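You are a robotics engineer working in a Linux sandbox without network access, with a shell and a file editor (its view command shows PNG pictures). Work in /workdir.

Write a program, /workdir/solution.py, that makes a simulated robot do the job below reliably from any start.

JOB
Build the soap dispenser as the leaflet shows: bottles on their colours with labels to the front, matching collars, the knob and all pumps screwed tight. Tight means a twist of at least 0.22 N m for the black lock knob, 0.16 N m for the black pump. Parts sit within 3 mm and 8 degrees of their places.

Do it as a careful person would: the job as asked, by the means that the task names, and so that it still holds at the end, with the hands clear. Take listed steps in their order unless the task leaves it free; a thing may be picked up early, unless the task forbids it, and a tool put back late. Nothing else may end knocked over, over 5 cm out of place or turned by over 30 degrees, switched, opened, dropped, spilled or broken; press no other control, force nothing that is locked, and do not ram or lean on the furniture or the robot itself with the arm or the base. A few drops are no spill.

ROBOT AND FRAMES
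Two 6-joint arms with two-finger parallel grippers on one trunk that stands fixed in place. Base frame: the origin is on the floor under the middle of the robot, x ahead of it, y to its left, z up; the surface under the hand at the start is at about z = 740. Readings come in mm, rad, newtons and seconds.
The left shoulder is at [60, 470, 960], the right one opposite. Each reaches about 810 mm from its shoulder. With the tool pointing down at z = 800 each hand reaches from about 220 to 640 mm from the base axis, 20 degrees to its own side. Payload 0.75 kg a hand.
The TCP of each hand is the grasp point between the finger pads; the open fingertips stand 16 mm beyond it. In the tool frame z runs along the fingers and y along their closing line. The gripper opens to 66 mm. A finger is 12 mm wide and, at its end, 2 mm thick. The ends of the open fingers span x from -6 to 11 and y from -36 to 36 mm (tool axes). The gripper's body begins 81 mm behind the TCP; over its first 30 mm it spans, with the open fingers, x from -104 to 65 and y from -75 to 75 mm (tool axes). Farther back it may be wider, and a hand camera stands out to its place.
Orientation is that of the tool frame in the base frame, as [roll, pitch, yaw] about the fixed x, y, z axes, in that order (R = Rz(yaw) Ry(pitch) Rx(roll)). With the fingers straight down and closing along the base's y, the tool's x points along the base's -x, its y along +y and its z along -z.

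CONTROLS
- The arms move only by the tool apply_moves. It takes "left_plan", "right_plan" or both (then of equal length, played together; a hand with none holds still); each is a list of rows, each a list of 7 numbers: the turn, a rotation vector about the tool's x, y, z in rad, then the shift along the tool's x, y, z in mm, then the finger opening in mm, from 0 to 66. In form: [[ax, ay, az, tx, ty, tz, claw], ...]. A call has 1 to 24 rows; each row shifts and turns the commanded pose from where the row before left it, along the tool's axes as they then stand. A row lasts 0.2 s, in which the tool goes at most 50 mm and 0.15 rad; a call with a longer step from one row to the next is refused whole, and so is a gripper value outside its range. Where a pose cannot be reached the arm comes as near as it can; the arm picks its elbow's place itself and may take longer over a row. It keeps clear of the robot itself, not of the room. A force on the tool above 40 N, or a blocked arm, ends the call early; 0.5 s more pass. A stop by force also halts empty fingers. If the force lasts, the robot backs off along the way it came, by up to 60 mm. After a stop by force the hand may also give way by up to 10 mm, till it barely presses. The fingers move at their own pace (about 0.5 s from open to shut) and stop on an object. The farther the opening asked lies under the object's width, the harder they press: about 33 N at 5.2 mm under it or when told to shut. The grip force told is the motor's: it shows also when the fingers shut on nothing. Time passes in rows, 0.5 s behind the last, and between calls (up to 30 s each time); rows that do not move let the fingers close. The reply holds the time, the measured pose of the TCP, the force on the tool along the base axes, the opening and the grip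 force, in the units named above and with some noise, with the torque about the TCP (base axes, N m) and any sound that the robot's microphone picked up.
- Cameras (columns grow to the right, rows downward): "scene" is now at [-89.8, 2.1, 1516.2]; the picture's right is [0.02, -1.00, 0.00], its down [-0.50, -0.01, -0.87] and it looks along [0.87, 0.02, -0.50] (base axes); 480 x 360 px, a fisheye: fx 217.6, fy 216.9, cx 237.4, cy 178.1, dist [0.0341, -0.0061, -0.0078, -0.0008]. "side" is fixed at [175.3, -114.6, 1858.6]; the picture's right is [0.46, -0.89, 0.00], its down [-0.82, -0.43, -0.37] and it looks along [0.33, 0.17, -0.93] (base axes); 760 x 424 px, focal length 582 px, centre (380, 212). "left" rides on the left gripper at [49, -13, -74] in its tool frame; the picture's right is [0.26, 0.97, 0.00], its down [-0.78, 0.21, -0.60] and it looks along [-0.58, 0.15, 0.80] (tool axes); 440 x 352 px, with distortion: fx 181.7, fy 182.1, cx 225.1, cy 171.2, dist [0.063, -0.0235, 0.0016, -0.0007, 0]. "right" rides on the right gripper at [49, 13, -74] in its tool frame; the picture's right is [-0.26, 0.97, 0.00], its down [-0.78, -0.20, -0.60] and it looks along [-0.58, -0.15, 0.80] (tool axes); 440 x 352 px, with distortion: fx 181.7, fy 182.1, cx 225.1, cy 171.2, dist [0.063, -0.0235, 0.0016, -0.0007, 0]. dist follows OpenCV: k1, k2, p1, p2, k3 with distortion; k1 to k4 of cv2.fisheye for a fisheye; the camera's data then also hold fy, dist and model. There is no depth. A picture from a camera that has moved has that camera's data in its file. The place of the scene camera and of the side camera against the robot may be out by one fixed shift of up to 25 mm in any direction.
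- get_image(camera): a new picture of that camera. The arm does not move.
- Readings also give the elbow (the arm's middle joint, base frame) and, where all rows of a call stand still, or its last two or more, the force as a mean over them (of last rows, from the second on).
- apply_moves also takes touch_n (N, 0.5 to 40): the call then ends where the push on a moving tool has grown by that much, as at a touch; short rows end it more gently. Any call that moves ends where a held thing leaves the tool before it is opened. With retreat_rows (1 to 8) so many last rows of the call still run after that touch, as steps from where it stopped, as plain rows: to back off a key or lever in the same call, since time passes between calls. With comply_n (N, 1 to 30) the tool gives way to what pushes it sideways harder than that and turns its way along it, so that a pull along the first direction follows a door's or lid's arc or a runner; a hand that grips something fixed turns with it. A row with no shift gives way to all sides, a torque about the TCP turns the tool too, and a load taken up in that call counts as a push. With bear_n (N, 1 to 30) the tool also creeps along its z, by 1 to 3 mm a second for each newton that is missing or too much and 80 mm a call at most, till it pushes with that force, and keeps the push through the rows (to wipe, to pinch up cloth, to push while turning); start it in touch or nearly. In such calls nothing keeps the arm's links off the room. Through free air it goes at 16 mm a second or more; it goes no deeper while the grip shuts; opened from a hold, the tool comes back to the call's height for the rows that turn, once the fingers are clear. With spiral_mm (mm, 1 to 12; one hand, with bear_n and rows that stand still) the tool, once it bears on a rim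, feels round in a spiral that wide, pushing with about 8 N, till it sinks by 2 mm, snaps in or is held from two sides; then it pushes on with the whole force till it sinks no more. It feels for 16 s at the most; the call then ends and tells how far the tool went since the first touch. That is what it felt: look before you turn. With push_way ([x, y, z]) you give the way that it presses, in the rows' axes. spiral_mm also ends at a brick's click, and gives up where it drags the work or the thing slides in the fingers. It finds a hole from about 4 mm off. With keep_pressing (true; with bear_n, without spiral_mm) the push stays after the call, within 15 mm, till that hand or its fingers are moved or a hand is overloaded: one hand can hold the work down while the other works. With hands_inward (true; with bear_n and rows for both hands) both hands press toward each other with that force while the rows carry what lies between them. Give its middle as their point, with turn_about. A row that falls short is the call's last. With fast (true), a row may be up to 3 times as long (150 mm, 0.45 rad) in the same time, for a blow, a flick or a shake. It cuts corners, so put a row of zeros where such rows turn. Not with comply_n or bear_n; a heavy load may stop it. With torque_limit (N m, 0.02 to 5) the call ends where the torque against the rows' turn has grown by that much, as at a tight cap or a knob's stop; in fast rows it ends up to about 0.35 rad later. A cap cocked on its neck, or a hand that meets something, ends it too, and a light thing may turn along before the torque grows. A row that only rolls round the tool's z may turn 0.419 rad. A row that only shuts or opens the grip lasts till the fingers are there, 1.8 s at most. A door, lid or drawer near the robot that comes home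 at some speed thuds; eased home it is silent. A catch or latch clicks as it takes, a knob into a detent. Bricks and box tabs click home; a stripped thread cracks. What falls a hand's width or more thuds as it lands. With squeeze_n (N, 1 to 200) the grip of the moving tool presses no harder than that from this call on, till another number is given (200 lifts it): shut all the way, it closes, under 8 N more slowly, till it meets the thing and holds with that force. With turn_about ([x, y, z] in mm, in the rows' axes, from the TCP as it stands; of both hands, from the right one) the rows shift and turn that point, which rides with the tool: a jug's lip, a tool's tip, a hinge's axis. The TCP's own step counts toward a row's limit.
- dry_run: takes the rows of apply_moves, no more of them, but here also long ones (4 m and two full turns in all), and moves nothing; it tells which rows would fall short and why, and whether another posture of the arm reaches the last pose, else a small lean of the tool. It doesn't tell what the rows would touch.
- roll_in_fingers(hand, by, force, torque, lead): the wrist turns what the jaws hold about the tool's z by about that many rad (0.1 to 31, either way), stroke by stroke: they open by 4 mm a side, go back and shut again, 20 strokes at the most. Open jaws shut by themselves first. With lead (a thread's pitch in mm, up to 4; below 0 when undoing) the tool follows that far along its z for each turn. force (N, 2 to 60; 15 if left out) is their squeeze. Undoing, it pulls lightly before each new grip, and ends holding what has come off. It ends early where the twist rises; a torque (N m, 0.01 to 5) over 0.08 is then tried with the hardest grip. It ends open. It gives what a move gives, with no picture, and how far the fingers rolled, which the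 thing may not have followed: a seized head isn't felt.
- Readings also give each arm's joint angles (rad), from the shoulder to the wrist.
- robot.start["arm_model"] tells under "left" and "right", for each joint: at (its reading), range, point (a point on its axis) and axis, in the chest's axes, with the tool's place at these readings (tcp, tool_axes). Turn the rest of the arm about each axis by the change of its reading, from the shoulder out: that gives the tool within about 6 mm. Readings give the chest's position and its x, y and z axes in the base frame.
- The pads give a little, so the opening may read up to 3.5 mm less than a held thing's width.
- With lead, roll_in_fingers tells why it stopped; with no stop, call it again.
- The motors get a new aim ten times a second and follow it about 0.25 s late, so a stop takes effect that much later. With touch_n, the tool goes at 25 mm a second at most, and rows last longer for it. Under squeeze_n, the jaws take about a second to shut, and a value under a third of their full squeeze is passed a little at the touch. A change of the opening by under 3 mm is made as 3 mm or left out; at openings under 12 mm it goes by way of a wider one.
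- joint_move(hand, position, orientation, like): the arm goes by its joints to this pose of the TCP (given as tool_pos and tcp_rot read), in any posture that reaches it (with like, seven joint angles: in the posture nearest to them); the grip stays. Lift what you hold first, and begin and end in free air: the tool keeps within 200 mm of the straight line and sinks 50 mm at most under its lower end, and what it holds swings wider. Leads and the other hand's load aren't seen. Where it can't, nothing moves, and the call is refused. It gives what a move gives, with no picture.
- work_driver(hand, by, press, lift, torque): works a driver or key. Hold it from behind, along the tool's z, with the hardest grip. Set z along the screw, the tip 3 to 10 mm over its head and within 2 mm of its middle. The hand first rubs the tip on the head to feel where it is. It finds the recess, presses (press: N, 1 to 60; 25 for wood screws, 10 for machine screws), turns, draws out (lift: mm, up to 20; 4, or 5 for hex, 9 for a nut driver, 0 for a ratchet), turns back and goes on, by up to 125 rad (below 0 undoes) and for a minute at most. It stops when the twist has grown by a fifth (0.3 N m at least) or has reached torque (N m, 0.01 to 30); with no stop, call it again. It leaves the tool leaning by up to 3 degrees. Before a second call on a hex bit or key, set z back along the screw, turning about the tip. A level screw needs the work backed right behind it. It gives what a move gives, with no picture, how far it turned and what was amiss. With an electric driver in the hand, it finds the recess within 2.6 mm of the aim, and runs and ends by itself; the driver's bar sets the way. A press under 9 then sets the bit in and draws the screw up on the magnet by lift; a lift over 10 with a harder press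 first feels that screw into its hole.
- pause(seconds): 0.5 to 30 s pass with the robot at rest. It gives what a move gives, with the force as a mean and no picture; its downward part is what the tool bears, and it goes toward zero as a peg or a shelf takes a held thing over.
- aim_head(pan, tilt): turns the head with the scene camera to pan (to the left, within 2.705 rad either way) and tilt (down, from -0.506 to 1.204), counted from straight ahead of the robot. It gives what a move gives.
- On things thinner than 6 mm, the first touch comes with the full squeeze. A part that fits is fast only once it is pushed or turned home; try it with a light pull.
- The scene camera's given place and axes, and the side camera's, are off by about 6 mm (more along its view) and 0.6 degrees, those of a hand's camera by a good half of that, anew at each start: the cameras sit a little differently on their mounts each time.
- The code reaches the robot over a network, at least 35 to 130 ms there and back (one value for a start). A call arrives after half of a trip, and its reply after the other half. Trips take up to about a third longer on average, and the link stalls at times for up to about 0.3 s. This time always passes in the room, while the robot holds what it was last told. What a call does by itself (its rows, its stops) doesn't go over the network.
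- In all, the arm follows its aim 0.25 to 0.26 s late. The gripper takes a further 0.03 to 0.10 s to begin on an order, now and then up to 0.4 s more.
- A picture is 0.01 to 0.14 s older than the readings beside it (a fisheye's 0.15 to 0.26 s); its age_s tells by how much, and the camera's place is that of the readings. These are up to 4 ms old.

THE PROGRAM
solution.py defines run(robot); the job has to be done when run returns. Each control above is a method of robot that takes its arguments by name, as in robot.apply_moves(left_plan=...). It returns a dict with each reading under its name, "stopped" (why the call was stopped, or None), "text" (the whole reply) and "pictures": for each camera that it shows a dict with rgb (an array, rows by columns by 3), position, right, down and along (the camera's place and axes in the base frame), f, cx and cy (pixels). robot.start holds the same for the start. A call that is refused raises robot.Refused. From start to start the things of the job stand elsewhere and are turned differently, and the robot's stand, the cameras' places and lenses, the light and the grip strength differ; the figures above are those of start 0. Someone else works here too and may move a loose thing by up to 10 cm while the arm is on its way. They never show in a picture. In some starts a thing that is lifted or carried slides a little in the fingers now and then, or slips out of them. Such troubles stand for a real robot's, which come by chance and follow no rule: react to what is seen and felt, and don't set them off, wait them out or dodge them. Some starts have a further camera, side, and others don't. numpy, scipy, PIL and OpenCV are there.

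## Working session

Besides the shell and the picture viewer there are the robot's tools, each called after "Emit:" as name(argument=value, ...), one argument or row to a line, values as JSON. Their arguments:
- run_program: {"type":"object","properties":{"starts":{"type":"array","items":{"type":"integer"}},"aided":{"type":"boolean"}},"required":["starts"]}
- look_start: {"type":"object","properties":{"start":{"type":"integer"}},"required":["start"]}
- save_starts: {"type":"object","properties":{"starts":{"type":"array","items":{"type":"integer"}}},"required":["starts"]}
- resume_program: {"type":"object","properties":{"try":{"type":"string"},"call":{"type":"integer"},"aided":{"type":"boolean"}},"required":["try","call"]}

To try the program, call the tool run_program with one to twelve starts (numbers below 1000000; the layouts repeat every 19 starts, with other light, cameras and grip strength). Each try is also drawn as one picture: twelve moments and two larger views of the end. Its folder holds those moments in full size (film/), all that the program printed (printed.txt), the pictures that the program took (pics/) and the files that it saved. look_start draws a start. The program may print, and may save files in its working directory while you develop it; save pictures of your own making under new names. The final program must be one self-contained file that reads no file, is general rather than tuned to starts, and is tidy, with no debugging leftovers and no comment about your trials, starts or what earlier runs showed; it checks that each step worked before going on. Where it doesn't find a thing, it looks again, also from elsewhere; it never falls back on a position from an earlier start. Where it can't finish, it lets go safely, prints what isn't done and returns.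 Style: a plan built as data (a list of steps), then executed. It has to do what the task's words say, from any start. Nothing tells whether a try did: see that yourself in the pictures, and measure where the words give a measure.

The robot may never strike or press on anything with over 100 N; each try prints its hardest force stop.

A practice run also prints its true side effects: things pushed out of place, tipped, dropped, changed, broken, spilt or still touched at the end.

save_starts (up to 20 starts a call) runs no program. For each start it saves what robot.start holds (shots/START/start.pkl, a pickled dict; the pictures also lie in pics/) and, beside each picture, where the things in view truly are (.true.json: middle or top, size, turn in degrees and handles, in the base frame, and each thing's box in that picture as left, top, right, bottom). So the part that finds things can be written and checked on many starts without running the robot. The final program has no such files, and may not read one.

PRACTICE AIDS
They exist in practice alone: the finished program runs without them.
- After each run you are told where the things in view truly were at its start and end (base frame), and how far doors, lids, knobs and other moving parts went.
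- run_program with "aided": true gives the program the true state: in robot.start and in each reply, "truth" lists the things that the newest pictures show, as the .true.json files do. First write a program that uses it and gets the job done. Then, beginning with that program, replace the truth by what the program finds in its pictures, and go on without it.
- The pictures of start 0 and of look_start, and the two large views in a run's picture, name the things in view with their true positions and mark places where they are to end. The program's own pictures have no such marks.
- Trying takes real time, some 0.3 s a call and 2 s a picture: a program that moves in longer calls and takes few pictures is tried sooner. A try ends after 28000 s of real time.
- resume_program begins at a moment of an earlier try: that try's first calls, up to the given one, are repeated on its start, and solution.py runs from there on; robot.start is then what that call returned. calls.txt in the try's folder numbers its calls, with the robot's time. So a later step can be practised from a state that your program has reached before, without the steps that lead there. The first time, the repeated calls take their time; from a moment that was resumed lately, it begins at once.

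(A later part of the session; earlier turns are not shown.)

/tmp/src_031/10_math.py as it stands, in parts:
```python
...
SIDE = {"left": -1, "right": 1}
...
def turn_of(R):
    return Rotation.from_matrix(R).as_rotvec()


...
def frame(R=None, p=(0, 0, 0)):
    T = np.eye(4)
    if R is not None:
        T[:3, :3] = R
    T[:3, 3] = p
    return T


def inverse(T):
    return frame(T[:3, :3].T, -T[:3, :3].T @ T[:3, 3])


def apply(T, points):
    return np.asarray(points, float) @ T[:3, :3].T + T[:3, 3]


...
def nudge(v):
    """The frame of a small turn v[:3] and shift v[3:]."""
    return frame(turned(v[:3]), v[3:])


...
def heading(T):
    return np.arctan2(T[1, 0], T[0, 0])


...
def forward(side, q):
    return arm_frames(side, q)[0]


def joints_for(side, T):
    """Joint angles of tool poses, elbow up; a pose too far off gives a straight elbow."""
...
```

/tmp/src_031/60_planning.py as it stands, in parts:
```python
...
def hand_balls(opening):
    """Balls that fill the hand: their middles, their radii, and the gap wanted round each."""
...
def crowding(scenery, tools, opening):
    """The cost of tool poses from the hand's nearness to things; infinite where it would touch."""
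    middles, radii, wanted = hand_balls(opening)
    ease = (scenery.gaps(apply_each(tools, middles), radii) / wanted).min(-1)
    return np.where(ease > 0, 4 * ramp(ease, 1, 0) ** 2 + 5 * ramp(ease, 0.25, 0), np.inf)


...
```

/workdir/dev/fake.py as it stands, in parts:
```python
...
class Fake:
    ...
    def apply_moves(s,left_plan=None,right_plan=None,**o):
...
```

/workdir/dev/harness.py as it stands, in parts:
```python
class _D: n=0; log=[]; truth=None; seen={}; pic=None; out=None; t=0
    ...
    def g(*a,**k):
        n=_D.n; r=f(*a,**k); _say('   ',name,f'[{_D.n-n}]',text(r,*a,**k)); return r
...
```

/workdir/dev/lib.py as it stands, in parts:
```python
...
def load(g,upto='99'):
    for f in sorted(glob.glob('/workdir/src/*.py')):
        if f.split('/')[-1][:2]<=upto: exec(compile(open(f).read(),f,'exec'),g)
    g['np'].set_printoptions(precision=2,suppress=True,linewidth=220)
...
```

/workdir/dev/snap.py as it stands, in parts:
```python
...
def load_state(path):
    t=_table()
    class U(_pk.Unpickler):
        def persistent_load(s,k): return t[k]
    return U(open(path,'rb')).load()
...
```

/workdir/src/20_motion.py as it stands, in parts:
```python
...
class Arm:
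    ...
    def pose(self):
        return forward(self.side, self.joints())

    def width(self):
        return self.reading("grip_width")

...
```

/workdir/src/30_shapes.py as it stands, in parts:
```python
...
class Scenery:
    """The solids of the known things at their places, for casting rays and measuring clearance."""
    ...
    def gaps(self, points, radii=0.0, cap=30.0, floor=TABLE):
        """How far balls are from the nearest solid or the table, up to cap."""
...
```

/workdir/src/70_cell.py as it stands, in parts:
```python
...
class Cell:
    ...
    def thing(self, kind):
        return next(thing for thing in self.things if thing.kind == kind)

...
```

```bash
cd /workdir; cat dev/calls.py; cat dev/lib.py | head -30; python3 dev/calls.py 032_start94 483 500
```

```text
# usage: calls.py RUN lo hi : read pose, force per call
import sys,glob,pickle,numpy as np
run=glob.glob(f'/workdir/runs/{sys.argv[1]}*')[0]
for n,c,w,a,r in pickle.load(open(run+'/calls.pk','rb')):
    if int(sys.argv[2])<=n<=int(sys.argv[3]) and c=='apply_moves':
        s='left' if 'left_plan' in a else 'right'; rows=np.array(a[s+'_plan'])
        print(n,w,s[0],len(rows),'pos',np.round(r[s+'_tool_pos'],1),'rot',np.round(r[s+'_tcp_rot'],3),'F',np.round(r[s+'_wrist_force']).astype(int),'M',r[s+'_moment'],'w',r[s+'_grip_width'],r['stopped'] or '')
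import glob,sys,pickle,time
sys.path.insert(0,'/workdir/dev')
def load(g,upto='99'):
    for f in sorted(glob.glob('/workdir/src/*.py')):
        if f.split('/')[-1][:2]<=upto: exec(compile(open(f).read(),f,'exec'),g)
    g['np'].set_printoptions(precision=2,suppress=True,linewidth=220)
def draw(v,outlines,zoom=2,mask=True,gamma=0.75):
    import cv2,numpy as np
    im=(255*(v.lens['rgb']/255.)**gamma).astype(np.uint8)
    if mask: im[(v.clear==0)&(cv2.dilate(v.clear,np.ones((3,3),np.uint8))>0)]=(120,0,120)
    im=cv2.resize(im,None,fx=zoom,fy=zoom,interpolation=cv2.INTER_CUBIC)
    for o in outlines:
        if not len(o): continue
        _,px,n,_,sc=v.image_of(o,o.thing.place()[0]); f,pl=v.edges_near(o,px,n,2.5)
        for p,ff,w in zip(px,f,pl):
            q=((p+0.5)*zoom-0.5+0.5).astype(int)
            if 0<=q[0]<im.shape[1]-1 and 0<=q[1]<im.shape[0]-1: im[q[1]:q[1]+(zoom>1)+1,q[0]:q[0]+(zoom>1)+1]=(255,255,0) if w>0.5 and abs(ff)<1.3 else (255,0,0)
    return im
483 put>aim>settle r 1 pos [ 506.1 -107.6  905.5] rot [ 3.107  0.171 -2.445] F [6 5 1] M [-0.13, 0.08, 0.01] w 38.1 
484 put>lower>lower>dip r 2 pos [ 505.5 -106.7  904.9] rot [ 3.101  0.171 -2.445] F [-4 -3  1] M [0.1, 0.03, -0.03] w 38.1 
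485 put>lower>lower>dip r 2 pos [ 505.5 -108.   901.3] rot [ 3.105  0.166 -2.445] F [-2 -2  1] M [0.15, -0.05, 0.01] w 38.1 
486 put>lower>lower>dip r 3 pos [ 505.1 -108.6  897.1] rot [ 3.105  0.156 -2.444] F [-7 -6  8] M [0.0, -0.11, -0.01] w 38.1 
487 put>lower>lower>dip r 2 pos [ 504.4 -108.7  897.5] rot [ 3.103  0.148 -2.443] F [8 7 0] M [-0.13, 0.09, 0.03] w 38.1 
488 put>lower>lower>dip r 5 pos [ 504.8 -108.5  895.9] rot [ 3.106  0.154 -2.435] F [-8 -7  0] M [0.1, -0.18, -0.02] w 38.1 
489 put>lower>lower>dip r 2 pos [ 504.2 -108.7  897.1] rot [ 3.105  0.159 -2.437] F [12  9 -1] M [-0.13, 0.05, 0.0] w 38.1 
490 put>lower>lower>dip r 5 pos [ 505.4 -110.   895.9] rot [ 3.107  0.159 -2.45 ] F [2 1 2] M [0.01, 0.08, 0.02] w 38.1 
491 put>lower>lower>dip r 2 pos [ 504.6 -110.1  897.6] rot [ 3.105  0.157 -2.448] F [ 7  4 -3] M [0.13, -0.12, 0.03] w 38.1 
492 put>lower>lower>dip r 5 pos [ 504.8 -108.   897.6] rot [ 3.109  0.169 -2.459] F [-4 -4  0] M [0.02, 0.07, 0.01] w 38.1 
493 put>lower>lower>dip r 2 pos [ 505.6 -107.3  903.6] rot [ 3.108  0.182 -2.459] F [ 7  5 -2] M [0.01, 0.01, -0.01] w 38.1 
494 put>lower>lower>dip r 6 pos [ 504.7 -110.1  900.4] rot [ 3.105  0.166 -2.437] F [-8 -5 -1] M [0.07, -0.12, -0.01] w 38.1 
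495 put>lower>lower>dip r 2 pos [ 504.9 -109.8  904.8] rot [ 3.105  0.174 -2.437] F [ 4  3 -4] M [0.08, -0.15, -0.05] w 38.1 
496 put>lower>lower>dip r 6 pos [ 506.7 -108.1  904. ] rot [ 3.107  0.185 -2.428] F [-6 -4 -1] M [0.11, -0.08, -0.01] w 38.1 
497 put>lower>lower>dip r 2 pos [ 506.8 -108.4  907.7] rot [ 3.106  0.19  -2.428] F [ 0  0 -4] M [0.09, -0.13, -0.02] w 38.1 
498 put>lower>lower>dip r 5 pos [ 505.3 -105.6  906.5] rot [ 3.107  0.19  -2.461] F [-8 -7 -1] M [0.13, -0.11, 0.0] w 38.1 
499 put>lower>lower>dip r 2 pos [ 506.1 -105.3  912.7] rot [ 3.106  0.201 -2.461] F [ 6  4 -3] M [0.09, -0.1, 0.02] w 38.1 
500 put>lower>lower>dip r 6 pos [ 506.2 -111.1  911.3] rot [ 3.108  0.185 -2.459] F [-1 -1  3] M [-0.14, 0.1, 0.01] w 38.1 
```

```bash
cd /workdir/dev; cat > leads.py <<'E'
# usage: leads.py RUN lo hi : joints and leads per call (command rebuilt from rows)
import sys,glob,pickle
from lib import load
load(globals(),'20')
run=glob.glob(f'/workdir/runs/{sys.argv[1]}*')[0]
cmd={}; last={}
def rp(r,s): return frame(Rotation.from_euler('xyz',r[s+'_tcp_rot']).as_matrix(),r[s+'_tool_pos'])
import os
start=None
for n,c,w,a,r in pickle.load(open(run+'/calls.pk','rb')):
    if c=='apply_moves':
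        s='left' if 'left_plan' in a else 'right'
        if s not in cmd: cmd[s]=rp(last['r'],s)
        if r['stopped'] or 'out of reach' in r['text']: cmd[s]=rp(r,s)
        else:
            for row in a[s+'_plan']: cmd[s]=cmd[s]@nudge(np.array(row[:6]))
        q=joints_for(s,rp(r,s)); ld=joints_for(s,cmd[s])-q
        if int(sys.argv[2])<=n<=int(sys.argv[3]):
            print(n,w.split('>')[-1],len(a[s+'_plan']),'z %.1f'%r[s+'_tool_pos'][2],'dq',np.round(1e3*(q-last.get(s,q))).astype(int),'lead',np.round(1e3*ld).astype(int),'F',np.round(r[s+'_wrist_force']).astype(int))
        last[s]=q
    if 'left_tool_pos' in r: last['r']=r
E
python3 leads.py 032_start94 473 528
```

```text
474 settle 1 z 897.6 dq [ 10  30   4  13  -7 -10] lead [ 8 18  5  3 12 13] F [0 0 7]
475 settle 2 z 898.1 dq [ -4 -14  25  -8 -20   9] lead [ -3 -26  16  -1  -3  11] F [11  9 -1]
476 settle 1 z 904.2 dq [ -4 -13   5   9  -7  -7] lead [ -1 -26   6  -4   0  10] F [ 2  2 -4]
478 settle 1 z 905.2 dq [  6  -3   3  -5 -11  -1] lead [  2 -12   0  -6   9  12] F [ 3  3 -1]
479 settle 1 z 905.6 dq [-6  2 -7 -3 15 -1] lead [-3 -5  5 -2  4 13] F [-5 -3 -1]
480 settle 1 z 905.8 dq [ 0 -3  5  1 -8  1] lead [ 4 -7  2  0 10 14] F [2 0 0]
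481 settle 1 z 905.6 dq [ 1  2 -3  0  7  0] lead [ 4 -7  6 -2  3 12] F [-1 -2 -3]
482 settle 1 z 905.7 dq [0 0 0 0 0 0] lead [ 2 -5  7  2 -1 12] F [1 1 0]
483 settle 1 z 905.5 dq [  1   0   2   0 -11   1] lead [ 1 -5  5  4  6 11] F [6 5 1]
484 dip 2 z 904.9 dq [ 0  1  0  6 -1 -2] lead [ 1  8  7 -5  7 14] F [-4 -3  1]
485 dip 2 z 901.3 dq [ 0  3  6 -4 -4  1] lead [ 2 13  1 -2 11 12] F [-2 -2  1]
486 dip 3 z 897.1 dq [ 0  9 -3  0  4 -1] lead [ 2 24  5 -2  8 13] F [-7 -6  8]
487 dip 2 z 897.5 dq [  0   4 -10   2  14  -1] lead [  2 -18  14  -4  -2  14] F [8 7 0]
488 dip 5 z 895.9 dq [  0  -2   9  -2 -13  -8] lead [ 5  6  6 -4  5 14] F [-8 -7  0]
489 dip 2 z 897.1 dq [ 0 -8 11  1 -8  1] lead [  2 -19   4  -4   7  11] F [12  9 -1]
490 dip 5 z 895.9 dq [-2  1  2 -4 -4 12] lead [-2  4  4 -3  8 13] F [2 1 2]
491 dip 2 z 897.6 dq [ 0 -2 -1  2  6 -3] lead [ -1 -25   7  -5   2  15] F [ 7  4 -3]
492 dip 5 z 897.6 dq [  5  -4   9  -6 -17  17] lead [ 2  8 -2 -3  6 13] F [-4 -4  0]
493 dip 2 z 903.6 dq [  0 -11   1   1  -3  -1] lead [  2 -23   5  -4   6  14] F [ 7  5 -2]
494 dip 6 z 900.4 dq [ -5   6  -2   8  13 -29] lead [ 1  5  7 -3  0 15] F [-8 -5 -1]
495 dip 2 z 904.8 dq [ 0 -8  1  0 -1  0] lead [  1 -23   6  -3   4  14] F [ 4  3 -4]
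496 dip 6 z 904.0 dq [  0   2   0   0 -13  -9] lead [ 1  7  7 -4  2 13] F [-6 -4 -1]
497 dip 2 z 907.7 dq [-1 -7  1  1  1 -1] lead [  2 -25   5  -5   2  15] F [ 0  0 -4]
498 dip 5 z 906.5 dq [ 8  2  0 -9 -4 44] lead [ 3  5  6 -6  3 13] F [-8 -7 -1]
499 dip 2 z 912.7 dq [ -1 -10  -2   1   1  -1] lead [  3 -24   8  -5   3  15] F [ 6  4 -3]
500 dip 6 z 911.3 dq [-8 -1  5  0 13 -9] lead [ 1 12  3 -3  6 14] F [-1 -1  3]
501 dip 2 z 917.9 dq [  0 -16   8   0  -8  -1] lead [  1 -17  -2  -4  13  14] F [ 7  6 -1]
502 dip 6 z 915.8 dq [  2   2   4   7 -17 -35] lead [ 3 15 -5 -1 11 13] F [0 1 2]
503 dip 2 z 917.4 dq [-1 -3 -2  2 13 -1] lead [  2 -22   1  -3   0  13] F [ 4  2 -4]
504 dip 5 z 920.1 dq [  5  -5   3  -5 -16  15] lead [ 4 10 -2 -5 10 19] F [-4 -3  0]
505 dip 2 z 925.3 dq [ 0 -8 -3  0  3  0] lead [  2 -23   2  -4  -2  14] F [ 2  2 -2]
506 dip 6 z 923.9 dq [-8  2  0 -6 -2 35] lead [ 1  8  3 -5  6 15] F [-5 -4  0]
507 dip 2 z 930.9 dq [  0 -14   3  -1  -3   1] lead [  1 -18   0  -3   3  13] F [ 9  7 -1]
508 dip 6 z 929.7 dq [ 10   2   2  10 -10 -24] lead [ 2 14 -3 -6  8 16] F [-4 -2  1]
509 dip 2 z 933.8 dq [ 0 -7  1  0 -4 -1] lead [  2 -19  -4  -4   8  14] F [ 6  4 -2]
510 dip 6 z 933.8 dq [-10  -1  -1   6  26 -36] lead [ 1 10 -2 -4  7 14] F [-4 -3  0]
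511 dip 2 z 938.9 dq [ 0 -8 -1  2  2 -1] lead [  2 -20  -1  -5   7  15] F [ 3  2 -4]
512 dip 6 z 938.4 dq [  4   3  -1 -13 -15  31] lead [ 2 11  0 -4  4 20] F [-7 -6 -1]
513 dip 2 z 942.2 dq [ 0 -7  0  0  7  1] lead [  2 -21  -2  -4   1  13] F [ 1  1 -4]
514 dip 5 z 943.6 dq [10  2 -6 -9 -4 46] lead [ 2  8  5 -3  1 11] F [-7 -6 -1]
515 dip 2 z 947.5 dq [ 0 -4 -6  1  6  1] lead [  2 -26   5  -4  -4  11] F [ 2  2 -4]
516 dip 5 z 948.7 dq [-17  -6   6  17   8 -64] lead [ 2 12  0 -5  6 14] F [0 0 1]
517 dip 2 z 958.3 dq [ -1 -22  10   0 -12  -1] lead [  2 -13  -4  -4   9  15] F [11  8  1]
518 dip 7 z 952.6 dq [  9   9   3  -4 -12 -15] lead [ 3 18 -6 -3  6 16] F [-3 -2  0]
519 dip 2 z 953.7 dq [-1 -3  0  2 10 -1] lead [  3 -19  -2  -5  -1  15] F [ 3  2 -3]
520 dip 5 z 955.0 dq [  8  -3   1 -15   0  65] lead [ 2 10 -3 -2  6 14] F [1 0 0]
521 dip 3 z 966.1 dq [ -2 -19   2   4  -8  -2] lead [  3 -13  -4  -6   9  15] F [11  8  1]
522 settle 7 z 913.9 dq [ -2 116 -50   4  66 -31] lead [ -1  14 -13  -4  13  15] F [-9 -7 -2]
523 settle 1 z 906.8 dq [-2 16 -5  1 -1  2] lead [-3 13 -5 -2  4 20] F [-4 -3  1]
525 settle 1 z 906.4 dq [-4  2 -2  0 -2 -1] lead [-2  7 -1  0  8 19] F [-7 -6 -2]
526 settle 1 z 906.4 dq [1 0 0 5 4 2] lead [ 4  4 -1 -2 13 16] F [-1  0  0]
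527 dip 2 z 901.6 dq [ 2  9 -2  0  4  2] lead [ 1  9  0 -4  6 15] F [-6 -5  0]
528 dip 3 z 893.1 dq [-2 16 -2  0 -3 -3] lead [ 2 13  1 -4  7 19] F [-3 -2  0]
```

```bash
cd /workdir/dev; cat replay.py; python3 calls.py 032_start93 1734 1741; cat > t26.py <<'E'
from lib import load
load(globals()); exec(open('snap.py').read())
import pickle
for n in (1735,1737):
    cell,side,pic,truth,_=load_state(f'/workdir/runs/032_start93/snaps/look{n}.pk')
    arm=cell.arms[side]; rack=cell.thing('rack')
    T=inverse(rack.pose())@arm.pose(); print(n,'tool in rack',T[:3,3],'z',T[:3,2],'y',T[:3,1],'w',arm.width())
    print('planned',(inverse(rack.pose())@cell.tried[1])[:3,3])
    m,r,w=hand_balls(48); g=Scenery([rack]).gaps(apply(cell.tried[1],m),r); k=g.argmin(); print('planned gap',g.min(),m[k],w[k], crowding(Scenery([rack]),cell.tried[1][None],48))
    print([ (t['name'],t['centre'],t['yaw']) for t in truth if 'rack' in t['name']], rack.pose()[:3,3],np.degrees(heading(rack.pose())))
E
python3 t26.py
```

```text
# helpers: replay a saved look
import os; os.environ['OMP_NUM_THREADS']=os.environ['OPENBLAS_NUM_THREADS']='1'
from lib import *; load(globals(),'99'); exec(open('/workdir/dev/snap.py').read())
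Thing.sightings,Thing.spout_votes,Thing.label_votes=2,0.0,np.zeros(4)
class Still:
    def __init__(s,cam,pic): s.r={'pictures':{cam:pic}}
    def get_image(s,camera): return s.r
def replay(run,n):
    d=glob.glob(f'/workdir/runs/{run}*')[0]; cell,cam,pic,truth,seek=load_state(f'{d}/snaps/look{n}.pk')
    cell.link.robot=Still(cam,pic); return cell,cam,pic,truth,[cell.things[k] for k in seek]
def shot(cell,view,zoom=2,things=None):
    sc=Scenery(cell.things); view.refresh()
    return draw(view,[view.trace(t,sc) for t in things or cell.things if t.known and len(t.shape.edges) and t.kind!='leaflet'],zoom)
def relook(run,n,zoom=2,before=False):
    cell,cam,pic,truth,seek=replay(run,n); arm=cell.arms[cam]; keep={}; g=globals(); O=g['observe']
    def ob(view,things,belief):
        keep['view']=view
        if before: keep['before']=shot(cell,view,zoom)
        keep['seen']=O(view,things,belief); return keep['seen']
    g['observe']=ob
    try: t=time.time(); cell.look(arm,seek); dt=time.time()-t
    finally: g['observe']=O
    print(run,n,f'{dt:.1f}s',tell(cell,keep['seen'],truth))
    return cell,keep
def save(ims,cols=2,name='/tmp/v.png',width=1300):
    h,w=ims[0].shape[:2]; ims=ims+[np.zeros_like(ims[0])]*(-len(ims)%cols)
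    im=np.vstack([np.hstack(ims[k:k+cols]) for k in range(0,len(ims),cols)])
    if im.shape[1]>width: im=cv2.resize(im,None,fx=width/im.shape[1],fy=width/im.shape[1],interpolation=cv2.INTER_AREA)
    cv2.imwrite(name,im[...,::-1])
if __name__=='__main__':
    ims=[]
    for a in sys.argv[1:]:
        run,n=a.split(':'); cell,k=relook(run,int(n)); ims.append(shot(cell,k['view']))
    save(ims,min(2,len(ims)))
1734 take>travel r 11 pos [ 450.  -175.1  893.2] rot [-2.952  1.037  2.787] F [0 2 0] M [-0.07, -0.01, -0.16] w 48.1 
1736 take r 6 pos [ 499.8 -196.2  860.4] rot [-2.986  1.037  2.777] F [-5 -4  4] M [-0.08, 0.05, -0.15] w 48.1 
1738 take>settle r 4 pos [ 510.4 -219.9  868.7] rot [-3.023  1.035  2.733] F [ 5  5 -4] M [-0.07, 0.0, -0.16] w 48.1 
1739 take>settle r 1 pos [ 511.1 -220.   869.1] rot [-3.028  1.035  2.728] F [-1  0 -4] M [-0.1, -0.04, -0.12] w 48.1 
1740 take>settle r 1 pos [ 512.6 -218.7  870.6] rot [-3.058  1.042  2.703] F [ 2  1 -2] M [-0.05, 0.02, -0.18] w 48.1 
1741 take>grip r 1 pos [ 513.1 -217.7  870.8] rot [-3.061  1.042  2.705] F [-1 -1  0] M [0.02, -0.01, 0.13] w 0.0 
1735 tool in rack [113.62  58.66 149.74] z [-0.57 -0.63 -0.53] y [ 0.76 -0.64 -0.05] w 48.1
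planned [ 78.08   7.24 126.12]
planned gap 3.042807408561517 [ 6.62 25.32 15.  ] 2.0 [0.05]
[('oak pump rack', [520.0, -297.0, 794.0], -85.0)] [ 516.21 -297.31  740.56] 94.3671990283354
1737 tool in rack [ 87.27  10.45 116.21] z [-0.55 -0.65 -0.53] y [ 0.78 -0.63 -0.03] w 48.1
planned [ 77.99   7.31 126.11]
planned gap 3.0377900375763094 [ 6.62 25.32 15.  ] 2.0 [0.05]
[('oak pump rack', [526.0, -310.0, 794.0], -86.0)] [ 516.3  -297.23  740.58] 94.38550252281517
```

```bash
cd /workdir/dev; cat > t27.py <<'E'
from lib import load
load(globals()); exec(open('snap.py').read())
import glob
for run in sorted(glob.glob('/workdir/runs/03[12]_*')):
    A=[]
    for f in glob.glob(run+'/snaps/look*.pk')[::3]:
        try: cell,side,pic,truth,_=load_state(f)
        except Exception as e: continue
        A.append(1e3*cell.arms[side].slide)
    if not A: continue
    A=np.array(A); print(run[-11:],len(A))
    for j in (0,1,2,3,4,5): print('    q%d low'%(j+1),np.percentile(A[:,0,j],[2,25,50,75,98]).round(),'high',np.percentile(A[:,1,j],[2,25,50,75,98]).round()) if j in (1,2,4) else None
cell,side,pic,truth,_=load_state('/workdir/runs/032_start93/snaps/look1735.pk'); print(1e3*cell.arms[side].slide)
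E
python3 t27.py; python3 leads.py 032_start93 1710 1741
```

```text
031_start76 66
    q2 low [-38. -28. -22.  -7.   4.] high [-10.   5.  11.  21.  38.]
    q3 low [-67. -32.  -6.   1.  13.] high [-39. -12.   3.  10.  30.]
    q5 low [-21.  -8.  -6.   6.  29.] high [-12.  -2.   2.  18.  38.]
1710 settle 6 z 872.9 dq [  0   8 -30  12  17   3] lead [  3  50 -37 -10  27  22] F [-4 -4  0]
1711 settle 4 z 866.7 dq [  0  26 -25  -1 -34 -20] lead [  3  49 -13 -14  16  24] F [-3 -2  4]
1712 settle 4 z 866.9 dq [ -1  11 -22  -3   3   9] lead [  4  38   9 -13   9  16] F [-2 -2  3]
1713 settle 4 z 866.4 dq [ -1 -40  87  14 -55 -43] lead [  7  67 -77 -22  50  45] F [6 6 4]
1714 settle 4 z 866.3 dq [  1   8 -23 -12  34  26] lead [  9  94 -54 -24  58  49] F [ 7  6 14]
1715 settle 4 z 866.2 dq [ -1 -26  54   8 -26 -11] lead [  11  141 -108  -30   90   61] F [-2 -3 18]
1716 settle 4 z 865.8 dq [ -3  -5  14  11  -8 -13] lead [0 0 0 0 0 0] F [13 10 33]
1718 settle 5 z 869.7 dq [ -1 -20  30   9 -11 -15] lead [0 0 0 0 0 0] F [-8 -7  0]
1720 settle 5 z 865.9 dq [ -2  38 -66  -4  36  22] lead [0 0 0 0 0 0] F [-6 -8 23]
1722 settle 5 z 866.3 dq [ -3 -33  70  18 -39 -25] lead [0 0 0 0 0 0] F [2 0 4]
1724 let_go 2 z 865.9 dq [ -5  26 -49   9  29   2] lead [ 12 117 -56 -38  62  60] F [-4 -5 25]
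1725 grip 1 z 866.0 dq [  6   4 -12  -3  21   9] lead [  5 113 -44 -36  40  50] F [ -8 -10  28]
1726 let_go 5 z 868.3 dq [-14 -23  23  -1 102 -24] lead [-26   8  47 -15  -2  37] F [-4  0  7]
1728 travel 10 z 954.9 dq [ -31 -618  912  -78 -658  369] lead [ -3 -17   0  -1   2   8] F [8 7 0]
1730 travel 6 z 953.2 dq [-122  226 -472  -58  559 -313] lead [ -4   9  -6   1   5 -10] F [-9 -6 -3]
1732 travel 20 z 916.7 dq [  742   -86   417 -1222  -288  2516] lead [-6  6  4 10 -8 -4] F [0 0 3]
1734 travel 11 z 893.2 dq [-302  -66  367 -279  257  636] lead [-2 14 -1  0 -6 -4] F [0 2 0]
1736 take 6 z 860.4 dq [-116   84  -29  -90 -128   27] lead [-6 13 -5  2 -6 -2] F [-5 -4  4]
1738 settle 4 z 868.7 dq [-52 -47  55 -25 -42  13] lead [ -6 -17   3   2  -4  -9] F [ 5  5 -4]
1739 settle 1 z 869.1 dq [-1  0 -1  0 -1  0] lead [ -4 -20   1  -5  -7   3] F [-1  0 -4]
1740 settle 1 z 870.6 dq [  0  -1  -1 -10  -4  16] lead [-1 -5  0 -2 -5 -4] F [ 2  1 -2]
1741 grip 1 z 870.8 dq [ 0  0 -1 -2 -4 -1] lead [-1 -5  1  0 -1 -3] F [-1 -1  0]Traceback (most recent call last):
  File "/workdir/dev/t27.py", line 9, in <module>
    A.append(1e3*cell.arms[side].slide)
                 ~~~~~~~~~^^^^^^
KeyError: 'scene'
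```

```bash
cd /workdir/dev; cat > t28.py <<'E'
import sys,glob,pickle
from lib import load
load(globals(),'20')
def rp(r,s): return frame(Rotation.from_euler('xyz',r[s+'_tcp_rot']).as_matrix(),r[s+'_tool_pos'])
allv=[[[],[]] for _ in range(6)]
for run in sorted(glob.glob('/workdir/runs/03[012]_*')):
    cmd={}; last={}; V={s:[[[],[]] for _ in range(6)] for s in SIDE}
    try: log=pickle.load(open(run+'/calls.pk','rb'))
    except Exception: continue
    for n,c,w,a,r in log:
        if c=='apply_moves':
            s='left' if 'left_plan' in a else 'right'
            if s not in cmd: cmd[s]=rp(last['r'],s)
            prev=joints_for(s,cmd[s])
            bad=r['stopped'] or 'out of reach' in r['text']
            if bad: cmd[s]=rp(r,s)
            else:
                qs=[]
                for row in a[s+'_plan']: cmd[s]=cmd[s]@nudge(np.array(row[:6])); qs.append(joints_for(s,cmd[s]))
            q=joints_for(s,rp(r,s)); ld=joints_for(s,cmd[s])-q
            if not bad and w.endswith('travel') and len(qs)>4:
                d=qs[-1]-qs[-4]
                for j in range(6):
                    if abs(d[j])>0.04 and (qs[-1]-qs[-2])[j]*d[j]>0: V[s][j][int(d[j]>0)].append(1e3*ld[j]); allv[j][int(d[j]>0)].append(1e3*ld[j])
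        if 'left_tool_pos' in r: last['r']=r
    print(run[-11:],' | '.join(' '.join('%4.0f'%np.median(V['right'][j][k] or [np.nan]) for k in (0,1)) for j in range(6)))
for j in range(6): print(j+1,[np.percentile(allv[j][k],[1,10,50,90,99]).round() for k in (0,1)])
E
python3 t28.py
```

```text
030_start57    6   13 |  nan    9 |  -10    8 |  -10  -10 |   -0  nan |    3    4
030_start65    0    4 |  -19    4 |   -6    7 |   -6   -5 |   -3    4 |   -1   10
030_start66   -1    4 |  -13    7 |   -6   10 |  -11   -3 |   -9  nan |   -0    9
030_start74   -3    1 |  -35    2 |  -10   20 |  -11  -15 |   -8    7 |   -5   18
031_start76    8   13 |  nan   13 |   -2    7 |  -11   -1 |   -6   10 |   -2   18
031_start79    3    7 |    3    2 |    6    2 |   -5    4 |   -5  -10 |   10   19
031_start80    0    4 |  -11    8 |  -15    0 |  -16  -12 |   -4    7 |    3    8
031_start84    0    4 |  -21    5 |  -11    8 |   -5   -3 |   -4   -5 |   -0    7
031_start85   12    8 |  -29   -1 |   14   27 |  -14   -4 |  -12   -2 |   14   21
031_start90  -12    9 |  -13    8 |  -17   -2 |   -6    7 |   -6    4 |   -3    2
031_start93   -1    5 |  nan    9 |  -24    4 |   -3   -6 |    0    5 |   -1    2
031_start94   -2    8 |   -6   10 |  -22    1 |   -5   -8 |   -2   -2 |    3    6
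032_start76    1    4 |  -18    2 |   -9   -3 |  -12   -5 |    4   11 |    3   14
032_start90   -1    4 |  nan   10 |  -12   -0 |    2   -5 |   -3   10 |    3    4
032_start93   -4    2 |  -10    7 |    2   -2 |   -3    6 |   -4    7 |   -5    4
032_start94    8    4 |   -2   13 |  -26   -8 |  -10  -11 |   13   19 |   11   12
1 [array([-10.,  -4.,   4.,  20.,  27.]), array([-43.,  -4.,   4.,  16.,  33.])]
2 [array([-36., -24.,  -6.,  29.,  57.]), array([-29.,  -7.,   8.,  43.,  92.])]
3 [array([-194.,  -78.,  -19.,    4.,   43.]), array([-95., -46.,  -2.,  15.,  46.])]
4 [array([-38., -30.,  -8.,   9.,  27.]), array([-48., -26., -10.,   7.,  25.])]
5 [array([-44., -13.,   1.,  19.,  41.]), array([-13.,  -1.,  15.,  33.,  88.])]
6 [array([-29., -10.,   3.,  18.,  37.]), array([-44., -14.,   7.,  24.,  42.])]
```

```bash
cd /workdir; cp -r src /tmp/src_032; { cat src/10_math.py src/20_motion.py; cat <<'E'

def run(robot):
    np.set_printoptions(precision=3,suppress=True,linewidth=200)
    def rp(r,s): return frame(Rotation.from_euler('xyz',r[s+'_tcp_rot']).as_matrix(),r[s+'_tool_pos'])
    r=robot.start
    for s in SIDE:
        print(s,'start',r[s+'_tool_pos'],r[s+'_tcp_rot'])
        cmd=rp(r,s)
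        if s=='right':
            r=robot.joint_move(hand=s,position=r[s+'_tool_pos'],orientation=r[s+'_tcp_rot'],like=r[s+'_joint angles'])
            print(r['text'])
        q0=joints_for(s,cmd)
        for dq in ([-0.4,0,0,0,0,0],[0.3,0,0,0,0,0],[-0.3,0.1,0.1,0.3,0.2,0.3],[0,-0.1,-0.1,-0.3,-0.2,-0.3],[-0.4,0.2,-0.4,0,0.2,0.5],[0.1,-0.1,0.1,0.1,-0.1,-0.1]):
            rows=[]
            for q in np.linspace(q0,q0+dq,13)[1:]:
                g=forward(s,q); st=inverse(cmd)@g; rows.append([*turn_of(st[:3,:3]).tolist(),*st[:3,3].tolist(),66.0]); cmd=g
            q0=q0+dq
            r=robot.apply_moves(**{s+'_plan':rows})
            print(s,dq,'lead',np.round(1e3*(q0-joints_for(s,rp(r,s)))),r['stopped'],r[s+'_tool_pos'])
E
} > solution.py
```

```text
(no output)
```

Emit:
run_program(
  starts=[85,76],
  aided=true,
)

```text
start 85: the program ran to its end; ended at 37 s after 13 calls; force stops 0; side effects: none; picture: runs/033_start85/film.png
truly, at the start (base frame, mm): dispenser stand middle [409.0, -41.0, 804.0], turned 102.0 degrees; orange shampoo bottle middle [375.0, 398.0, 803.0], turned -102.0 degrees; green conditioner bottle middle [523.0, 189.0, 803.0], turned -80.0 degrees; blue shower gel bottle middle [427.0, 280.0, 803.0], turned 103.0 degrees; lock plate middle [228.0, -95.0, 756.0], turned -96.0 degrees; orange collar middle [218.0, 134.0, 744.0], turned -74.0 degrees; green collar middle [319.0, 255.0, 744.0], turned -11.0 degrees; blue collar middle [292.0, 168.0, 744.0], turned -104.0 degrees; black lock knob middle [321.0, -242.0, 749.0], turned -94.0 degrees; black pump middle [431.0, -281.0, 823.0], turned -79.0 degrees; black pump middle [457.0, -350.0, 823.0], turned -63.0 degrees; black pump middle [516.0, -503.0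, 754.0], turned -116.0 degrees; oak plate rest middle [207.0, -93.0, 747.0], turned -96.0 degrees; oak pump rack middle [464.0, -346.0, 794.0], turned -69.0 degrees; leaflet middle [687.0, 20.0, 873.0], turned -94.0 degrees
truly, at the end (base frame, mm): dispenser stand middle [409.0, -41.0, 804.0], turned 102.0 degrees; orange shampoo bottle middle [375.0, 398.0, 803.0], turned -102.0 degrees; green conditioner bottle middle [523.0, 189.0, 803.0], turned -80.0 degrees; blue shower gel bottle middle [427.0, 280.0, 803.0], turned 103.0 degrees; lock plate middle [228.0, -95.0, 756.0], turned -96.0 degrees; orange collar middle [218.0, 134.0, 744.0], turned -74.0 degrees; green collar middle [319.0, 255.0, 744.0], turned -11.0 degrees; blue collar middle [292.0, 168.0, 744.0], turned -104.0 degrees; black lock knob middle [321.0, -242.0, 749.0], turned -94.0 degrees; black pump middle [431.0, -281.0, 823.0], turned -79.0 degrees; black pump middle [457.0, -350.0, 823.0], turned -63.0 degrees; black pump middle [516.0, -503.0, 754.0], turned -116.0 degrees; oak pump rack middle [464.0, -346.0, 794.0], turned -69.0 degrees; roll of bin bags middle [749.0, -550.0, 766.0], turned -102.0 degrees; leaflet middle [687.0, 20.0, 873.0], turned -94.0 degrees
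left start [347.4, 231.9, 1030.3] [3.133, -0.011, 3.14]
left [-0.4, 0, 0, 0, 0, 0] lead [-0. -8.  8. -5. -2. -0.] None [418.9, 361.1, 1029.6]
left [0.3, 0, 0, 0, 0, 0] lead [ 6. -3.  2. -3. -3.  3.] None [370.7, 263.0, 1029.9]
left [-0.3, 0.1, 0.1, 0.3, 0.2, 0.3] lead [-2.  0. 17.  4. -5.  4.] None [349.2, 322.1, 991.5]
left [0, -0.1, -0.1, -0.3, -0.2, -0.3] lead [  3. -19.   1.  -6. -11.   3.] None [416.8, 362.9, 1023.6]
left [-0.4, 0.2, -0.4, 0, 0.2, 0.5] lead [  6.  -1.   1. -11.  -4.   8.] None [486.7, 516.6, 1068.7]
left [0.1, -0.1, 0.1, 0.1, -0.1, -0.1] lead [  5. -27.  13.  -5. -10.   3.] None [485.1, 454.8, 1075.4]
right start [339.0, -96.3, 1022.9] [-3.127, -0.009, -3.136]
t: 18.8
left_tool_pos: [484.9, 454.7, 1075.8]
left_tcp_rot: [-3.035, -0.064, -2.051]
left_wrist_force: [7.9, -0.4, 3.5]
left_moment: [0.06, 0.2, 0.03]
left_grip_width: 66.0
left_finger_force: 0.0
left_joint angles: [-0.014, 0.185, 0.0, 1.286, 0.108, 1.607, 1.086]
left_elbow: [173.2, 472.0, 1243.9]
right_tool_pos: [339.1, -96.1, 1019.8]
right_tcp_rot: [-3.122, -0.012, -3.136]
right_wrist_force: [0.2, 0.5, 1.7]
right_moment: [-0.01, 0.02, 0.01]
right_grip_width: 66.0
right_finger_force: 0.1
right_joint angles: [0.93, 0.398, 0.0, 1.152, 0.0, 1.614, 0.925]
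right_elbow: [162.0, -332.9, 1212.9]
chest position: [-0.1, 0.1, 959.8]
chest axes: [[1.0, 0.0, 0.0], [0.0, 1.0, 0.0], [0.0, 0.0, 1.0]]
head pan, tilt: [-0.251, 0.927]
right [-0.4, 0, 0, 0, 0, 0] lead [ -0. -17. -10.  -2.   2.  -4.] None [461.7, -234.3, 1012.1]
right [0.3, 0, 0, 0, 0, 0] lead [ -1.  -8. -19.   1.   2.  -1.] None [372.7, -127.7, 1013.7]
right [-0.3, 0.1, 0.1, 0.3, 0.2, 0.3] lead [ 1. -2. -3.  4.  4.  8.] None [386.0, -214.1, 968.6]
right [0, -0.1, -0.1, -0.3, -0.2, -0.3] lead [  1. -29. -20.  -7.  -2.  -0.] None [459.5, -235.1, 1003.6]
right [-0.4, 0.2, -0.4, 0, 0.2, 0.5] lead [  1.   6. -35.  -1.  17.   2.] None [559.8, -405.4, 1036.2]
right [0.1, -0.1, 0.1, 0.1, -0.1, -0.1] lead [  3. -32.  -2.   1.  -7.   1.] None [547.2, -337.5, 1048.6]

start 76: the program ran to its end; ended at 37 s after 13 calls; force stops 0; side effects: none; picture: runs/033_start76/film.png
truly, at the start (base frame, mm): dispenser stand middle [512.0, 19.0, 804.0], turned 83.0 degrees; orange shampoo bottle middle [556.0, 390.0, 803.0], turned -86.0 degrees; green conditioner bottle middle [493.0, 213.0, 803.0], turned -87.0 degrees; blue shower gel bottle middle [641.0, 324.0, 803.0], turned 127.0 degrees; lock plate middle [358.0, 0.0, 756.0], turned -94.0 degrees; orange collar middle [388.0, 288.0, 744.0], turned -49.0 degrees; green collar middle [317.0, 329.0, 744.0], turned -71.0 degrees; blue collar middle [317.0, 204.0, 744.0], turned 24.0 degrees; black lock knob middle [404.0, -207.0, 749.0], turned -93.0 degrees; black pump middle [511.0, -213.0, 754.0], turned -90.0 degrees; black pump middle [526.0, -326.0, 823.0], turned -76.0 degrees; black pump middle [557.0, -442.0, 758.0], turned -105.0 degrees; oak plate rest middle [337.0, 2.0, 747.0], turned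 -94.0 degrees; leaflet middle [719.0, 13.0, 873.0], turned -85.0 degrees
truly, at the end (base frame, mm): dispenser stand middle [512.0, 19.0, 804.0], turned 83.0 degrees; orange shampoo bottle middle [556.0, 390.0, 803.0], turned -86.0 degrees; green conditioner bottle middle [493.0, 213.0, 803.0], turned -87.0 degrees; blue shower gel bottle middle [641.0, 324.0, 803.0], turned 127.0 degrees; lock plate middle [358.0, 0.0, 756.0], turned -94.0 degrees; orange collar middle [388.0, 288.0, 744.0], turned -49.0 degrees; green collar middle [317.0, 329.0, 744.0], turned -71.0 degrees; blue collar middle [317.0, 204.0, 744.0], turned 24.0 degrees; black lock knob middle [404.0, -207.0, 749.0], turned -93.0 degrees; black pump middle [511.0, -213.0, 754.0], turned -90.0 degrees; black pump middle [526.0, -326.0, 823.0], turned -76.0 degrees; black pump middle [557.0, -442.0, 758.0], turned -105.0 degrees; oak pump rack middle [535.0, -323.0, 794.0], turned -82.0 degrees; leaflet middle [719.0, 13.0, 873.0], turned -85.0 degrees
left start [388.9, 257.5, 994.9] [3.133, -0.012, 3.14]
left [-0.4, 0, 0, 0, 0, 0] lead [ 3. -2. -3. -6.  1.  6.] None [445.1, 402.2, 993.3]
left [0.3, 0, 0, 0, 0, 0] lead [ 5. -1.  2. -5. -0.  0.] None [409.5, 292.1, 995.2]
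left [-0.3, 0.1, 0.1, 0.3, 0.2, 0.3] lead [-4.  2. 12.  1.  4.  4.] None [377.4, 353.3, 953.9]
left [0, -0.1, -0.1, -0.3, -0.2, -0.3] lead [  2. -25.   4. -11. -14.   2.] None [444.5, 401.4, 986.4]
left [-0.4, 0.2, -0.4, 0, 0.2, 0.5] lead [  1.   5.  -9. -13.  -2.   5.] None [498.6, 568.8, 1028.4]
left [0.1, -0.1, 0.1, 0.1, -0.1, -0.1] lead [  6. -27.  13.  -7. -11.   0.] None [506.3, 508.1, 1036.9]
right start [283.9, -50.9, 1082.0] [-3.128, -0.009, -3.135]
t: 18.6
left_tool_pos: [506.2, 508.1, 1036.9]
left_tcp_rot: [-3.032, -0.054, -2.037]
left_wrist_force: [9.6, 1.4, 1.9]
left_moment: [0.07, 0.21, 0.0]
left_grip_width: 65.9
left_finger_force: 0.1
left_joint angles: [-0.133, 0.262, 0.0, 1.306, 0.108, 1.513, 0.97]
left_elbow: [193.9, 487.9, 1233.9]
right_tool_pos: [283.8, -50.8, 1078.4]
right_tcp_rot: [-3.119, -0.012, -3.135]
right_wrist_force: [0.0, 0.4, 2.7]
right_moment: [-0.15, 0.07, -0.02]
right_grip_width: 65.9
right_finger_force: 0.0
right_joint angles: [1.08, 0.48, 0.0, 0.822, 0.002, 1.866, 1.073]
right_elbow: [150.0, -300.9, 1199.0]
chest position: [0.0, -0.1, 959.9]
chest axes: [[1.0, 0.0, 0.0], [0.0, 1.0, 0.0], [0.0, 0.0, 1.0]]
head pan, tilt: [0.286, 0.675]
right [-0.4, 0, 0, 0, 0, 0] lead [  0. -17.   0.   1.  -8.   2.] None [430.1, -171.1, 1073.9]
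right [0.3, 0, 0, 0, 0, 0] lead [ -0. -12.  -8.  -1.   4.  -2.] None [324.9, -74.1, 1073.9]
right [-0.3, 0.1, 0.1, 0.3, 0.2, 0.3] lead [-2. -8.  0.  7. -1.  7.] None [362.4, -158.7, 1024.0]
right [0, -0.1, -0.1, -0.3, -0.2, -0.3] lead [  0. -29. -18.  -6.   4.   0.] None [430.1, -169.2, 1063.1]
right [-0.4, 0.2, -0.4, 0, 0.2, 0.5] lead [  1. -19.  12.  -1. -12.   4.] None [538.7, -332.6, 1089.1]
right [0.1, -0.1, 0.1, 0.1, -0.1, -0.1] lead [  2. -24. -28.   3.  10.  -2.] None [517.6, -269.1, 1099.5]
```

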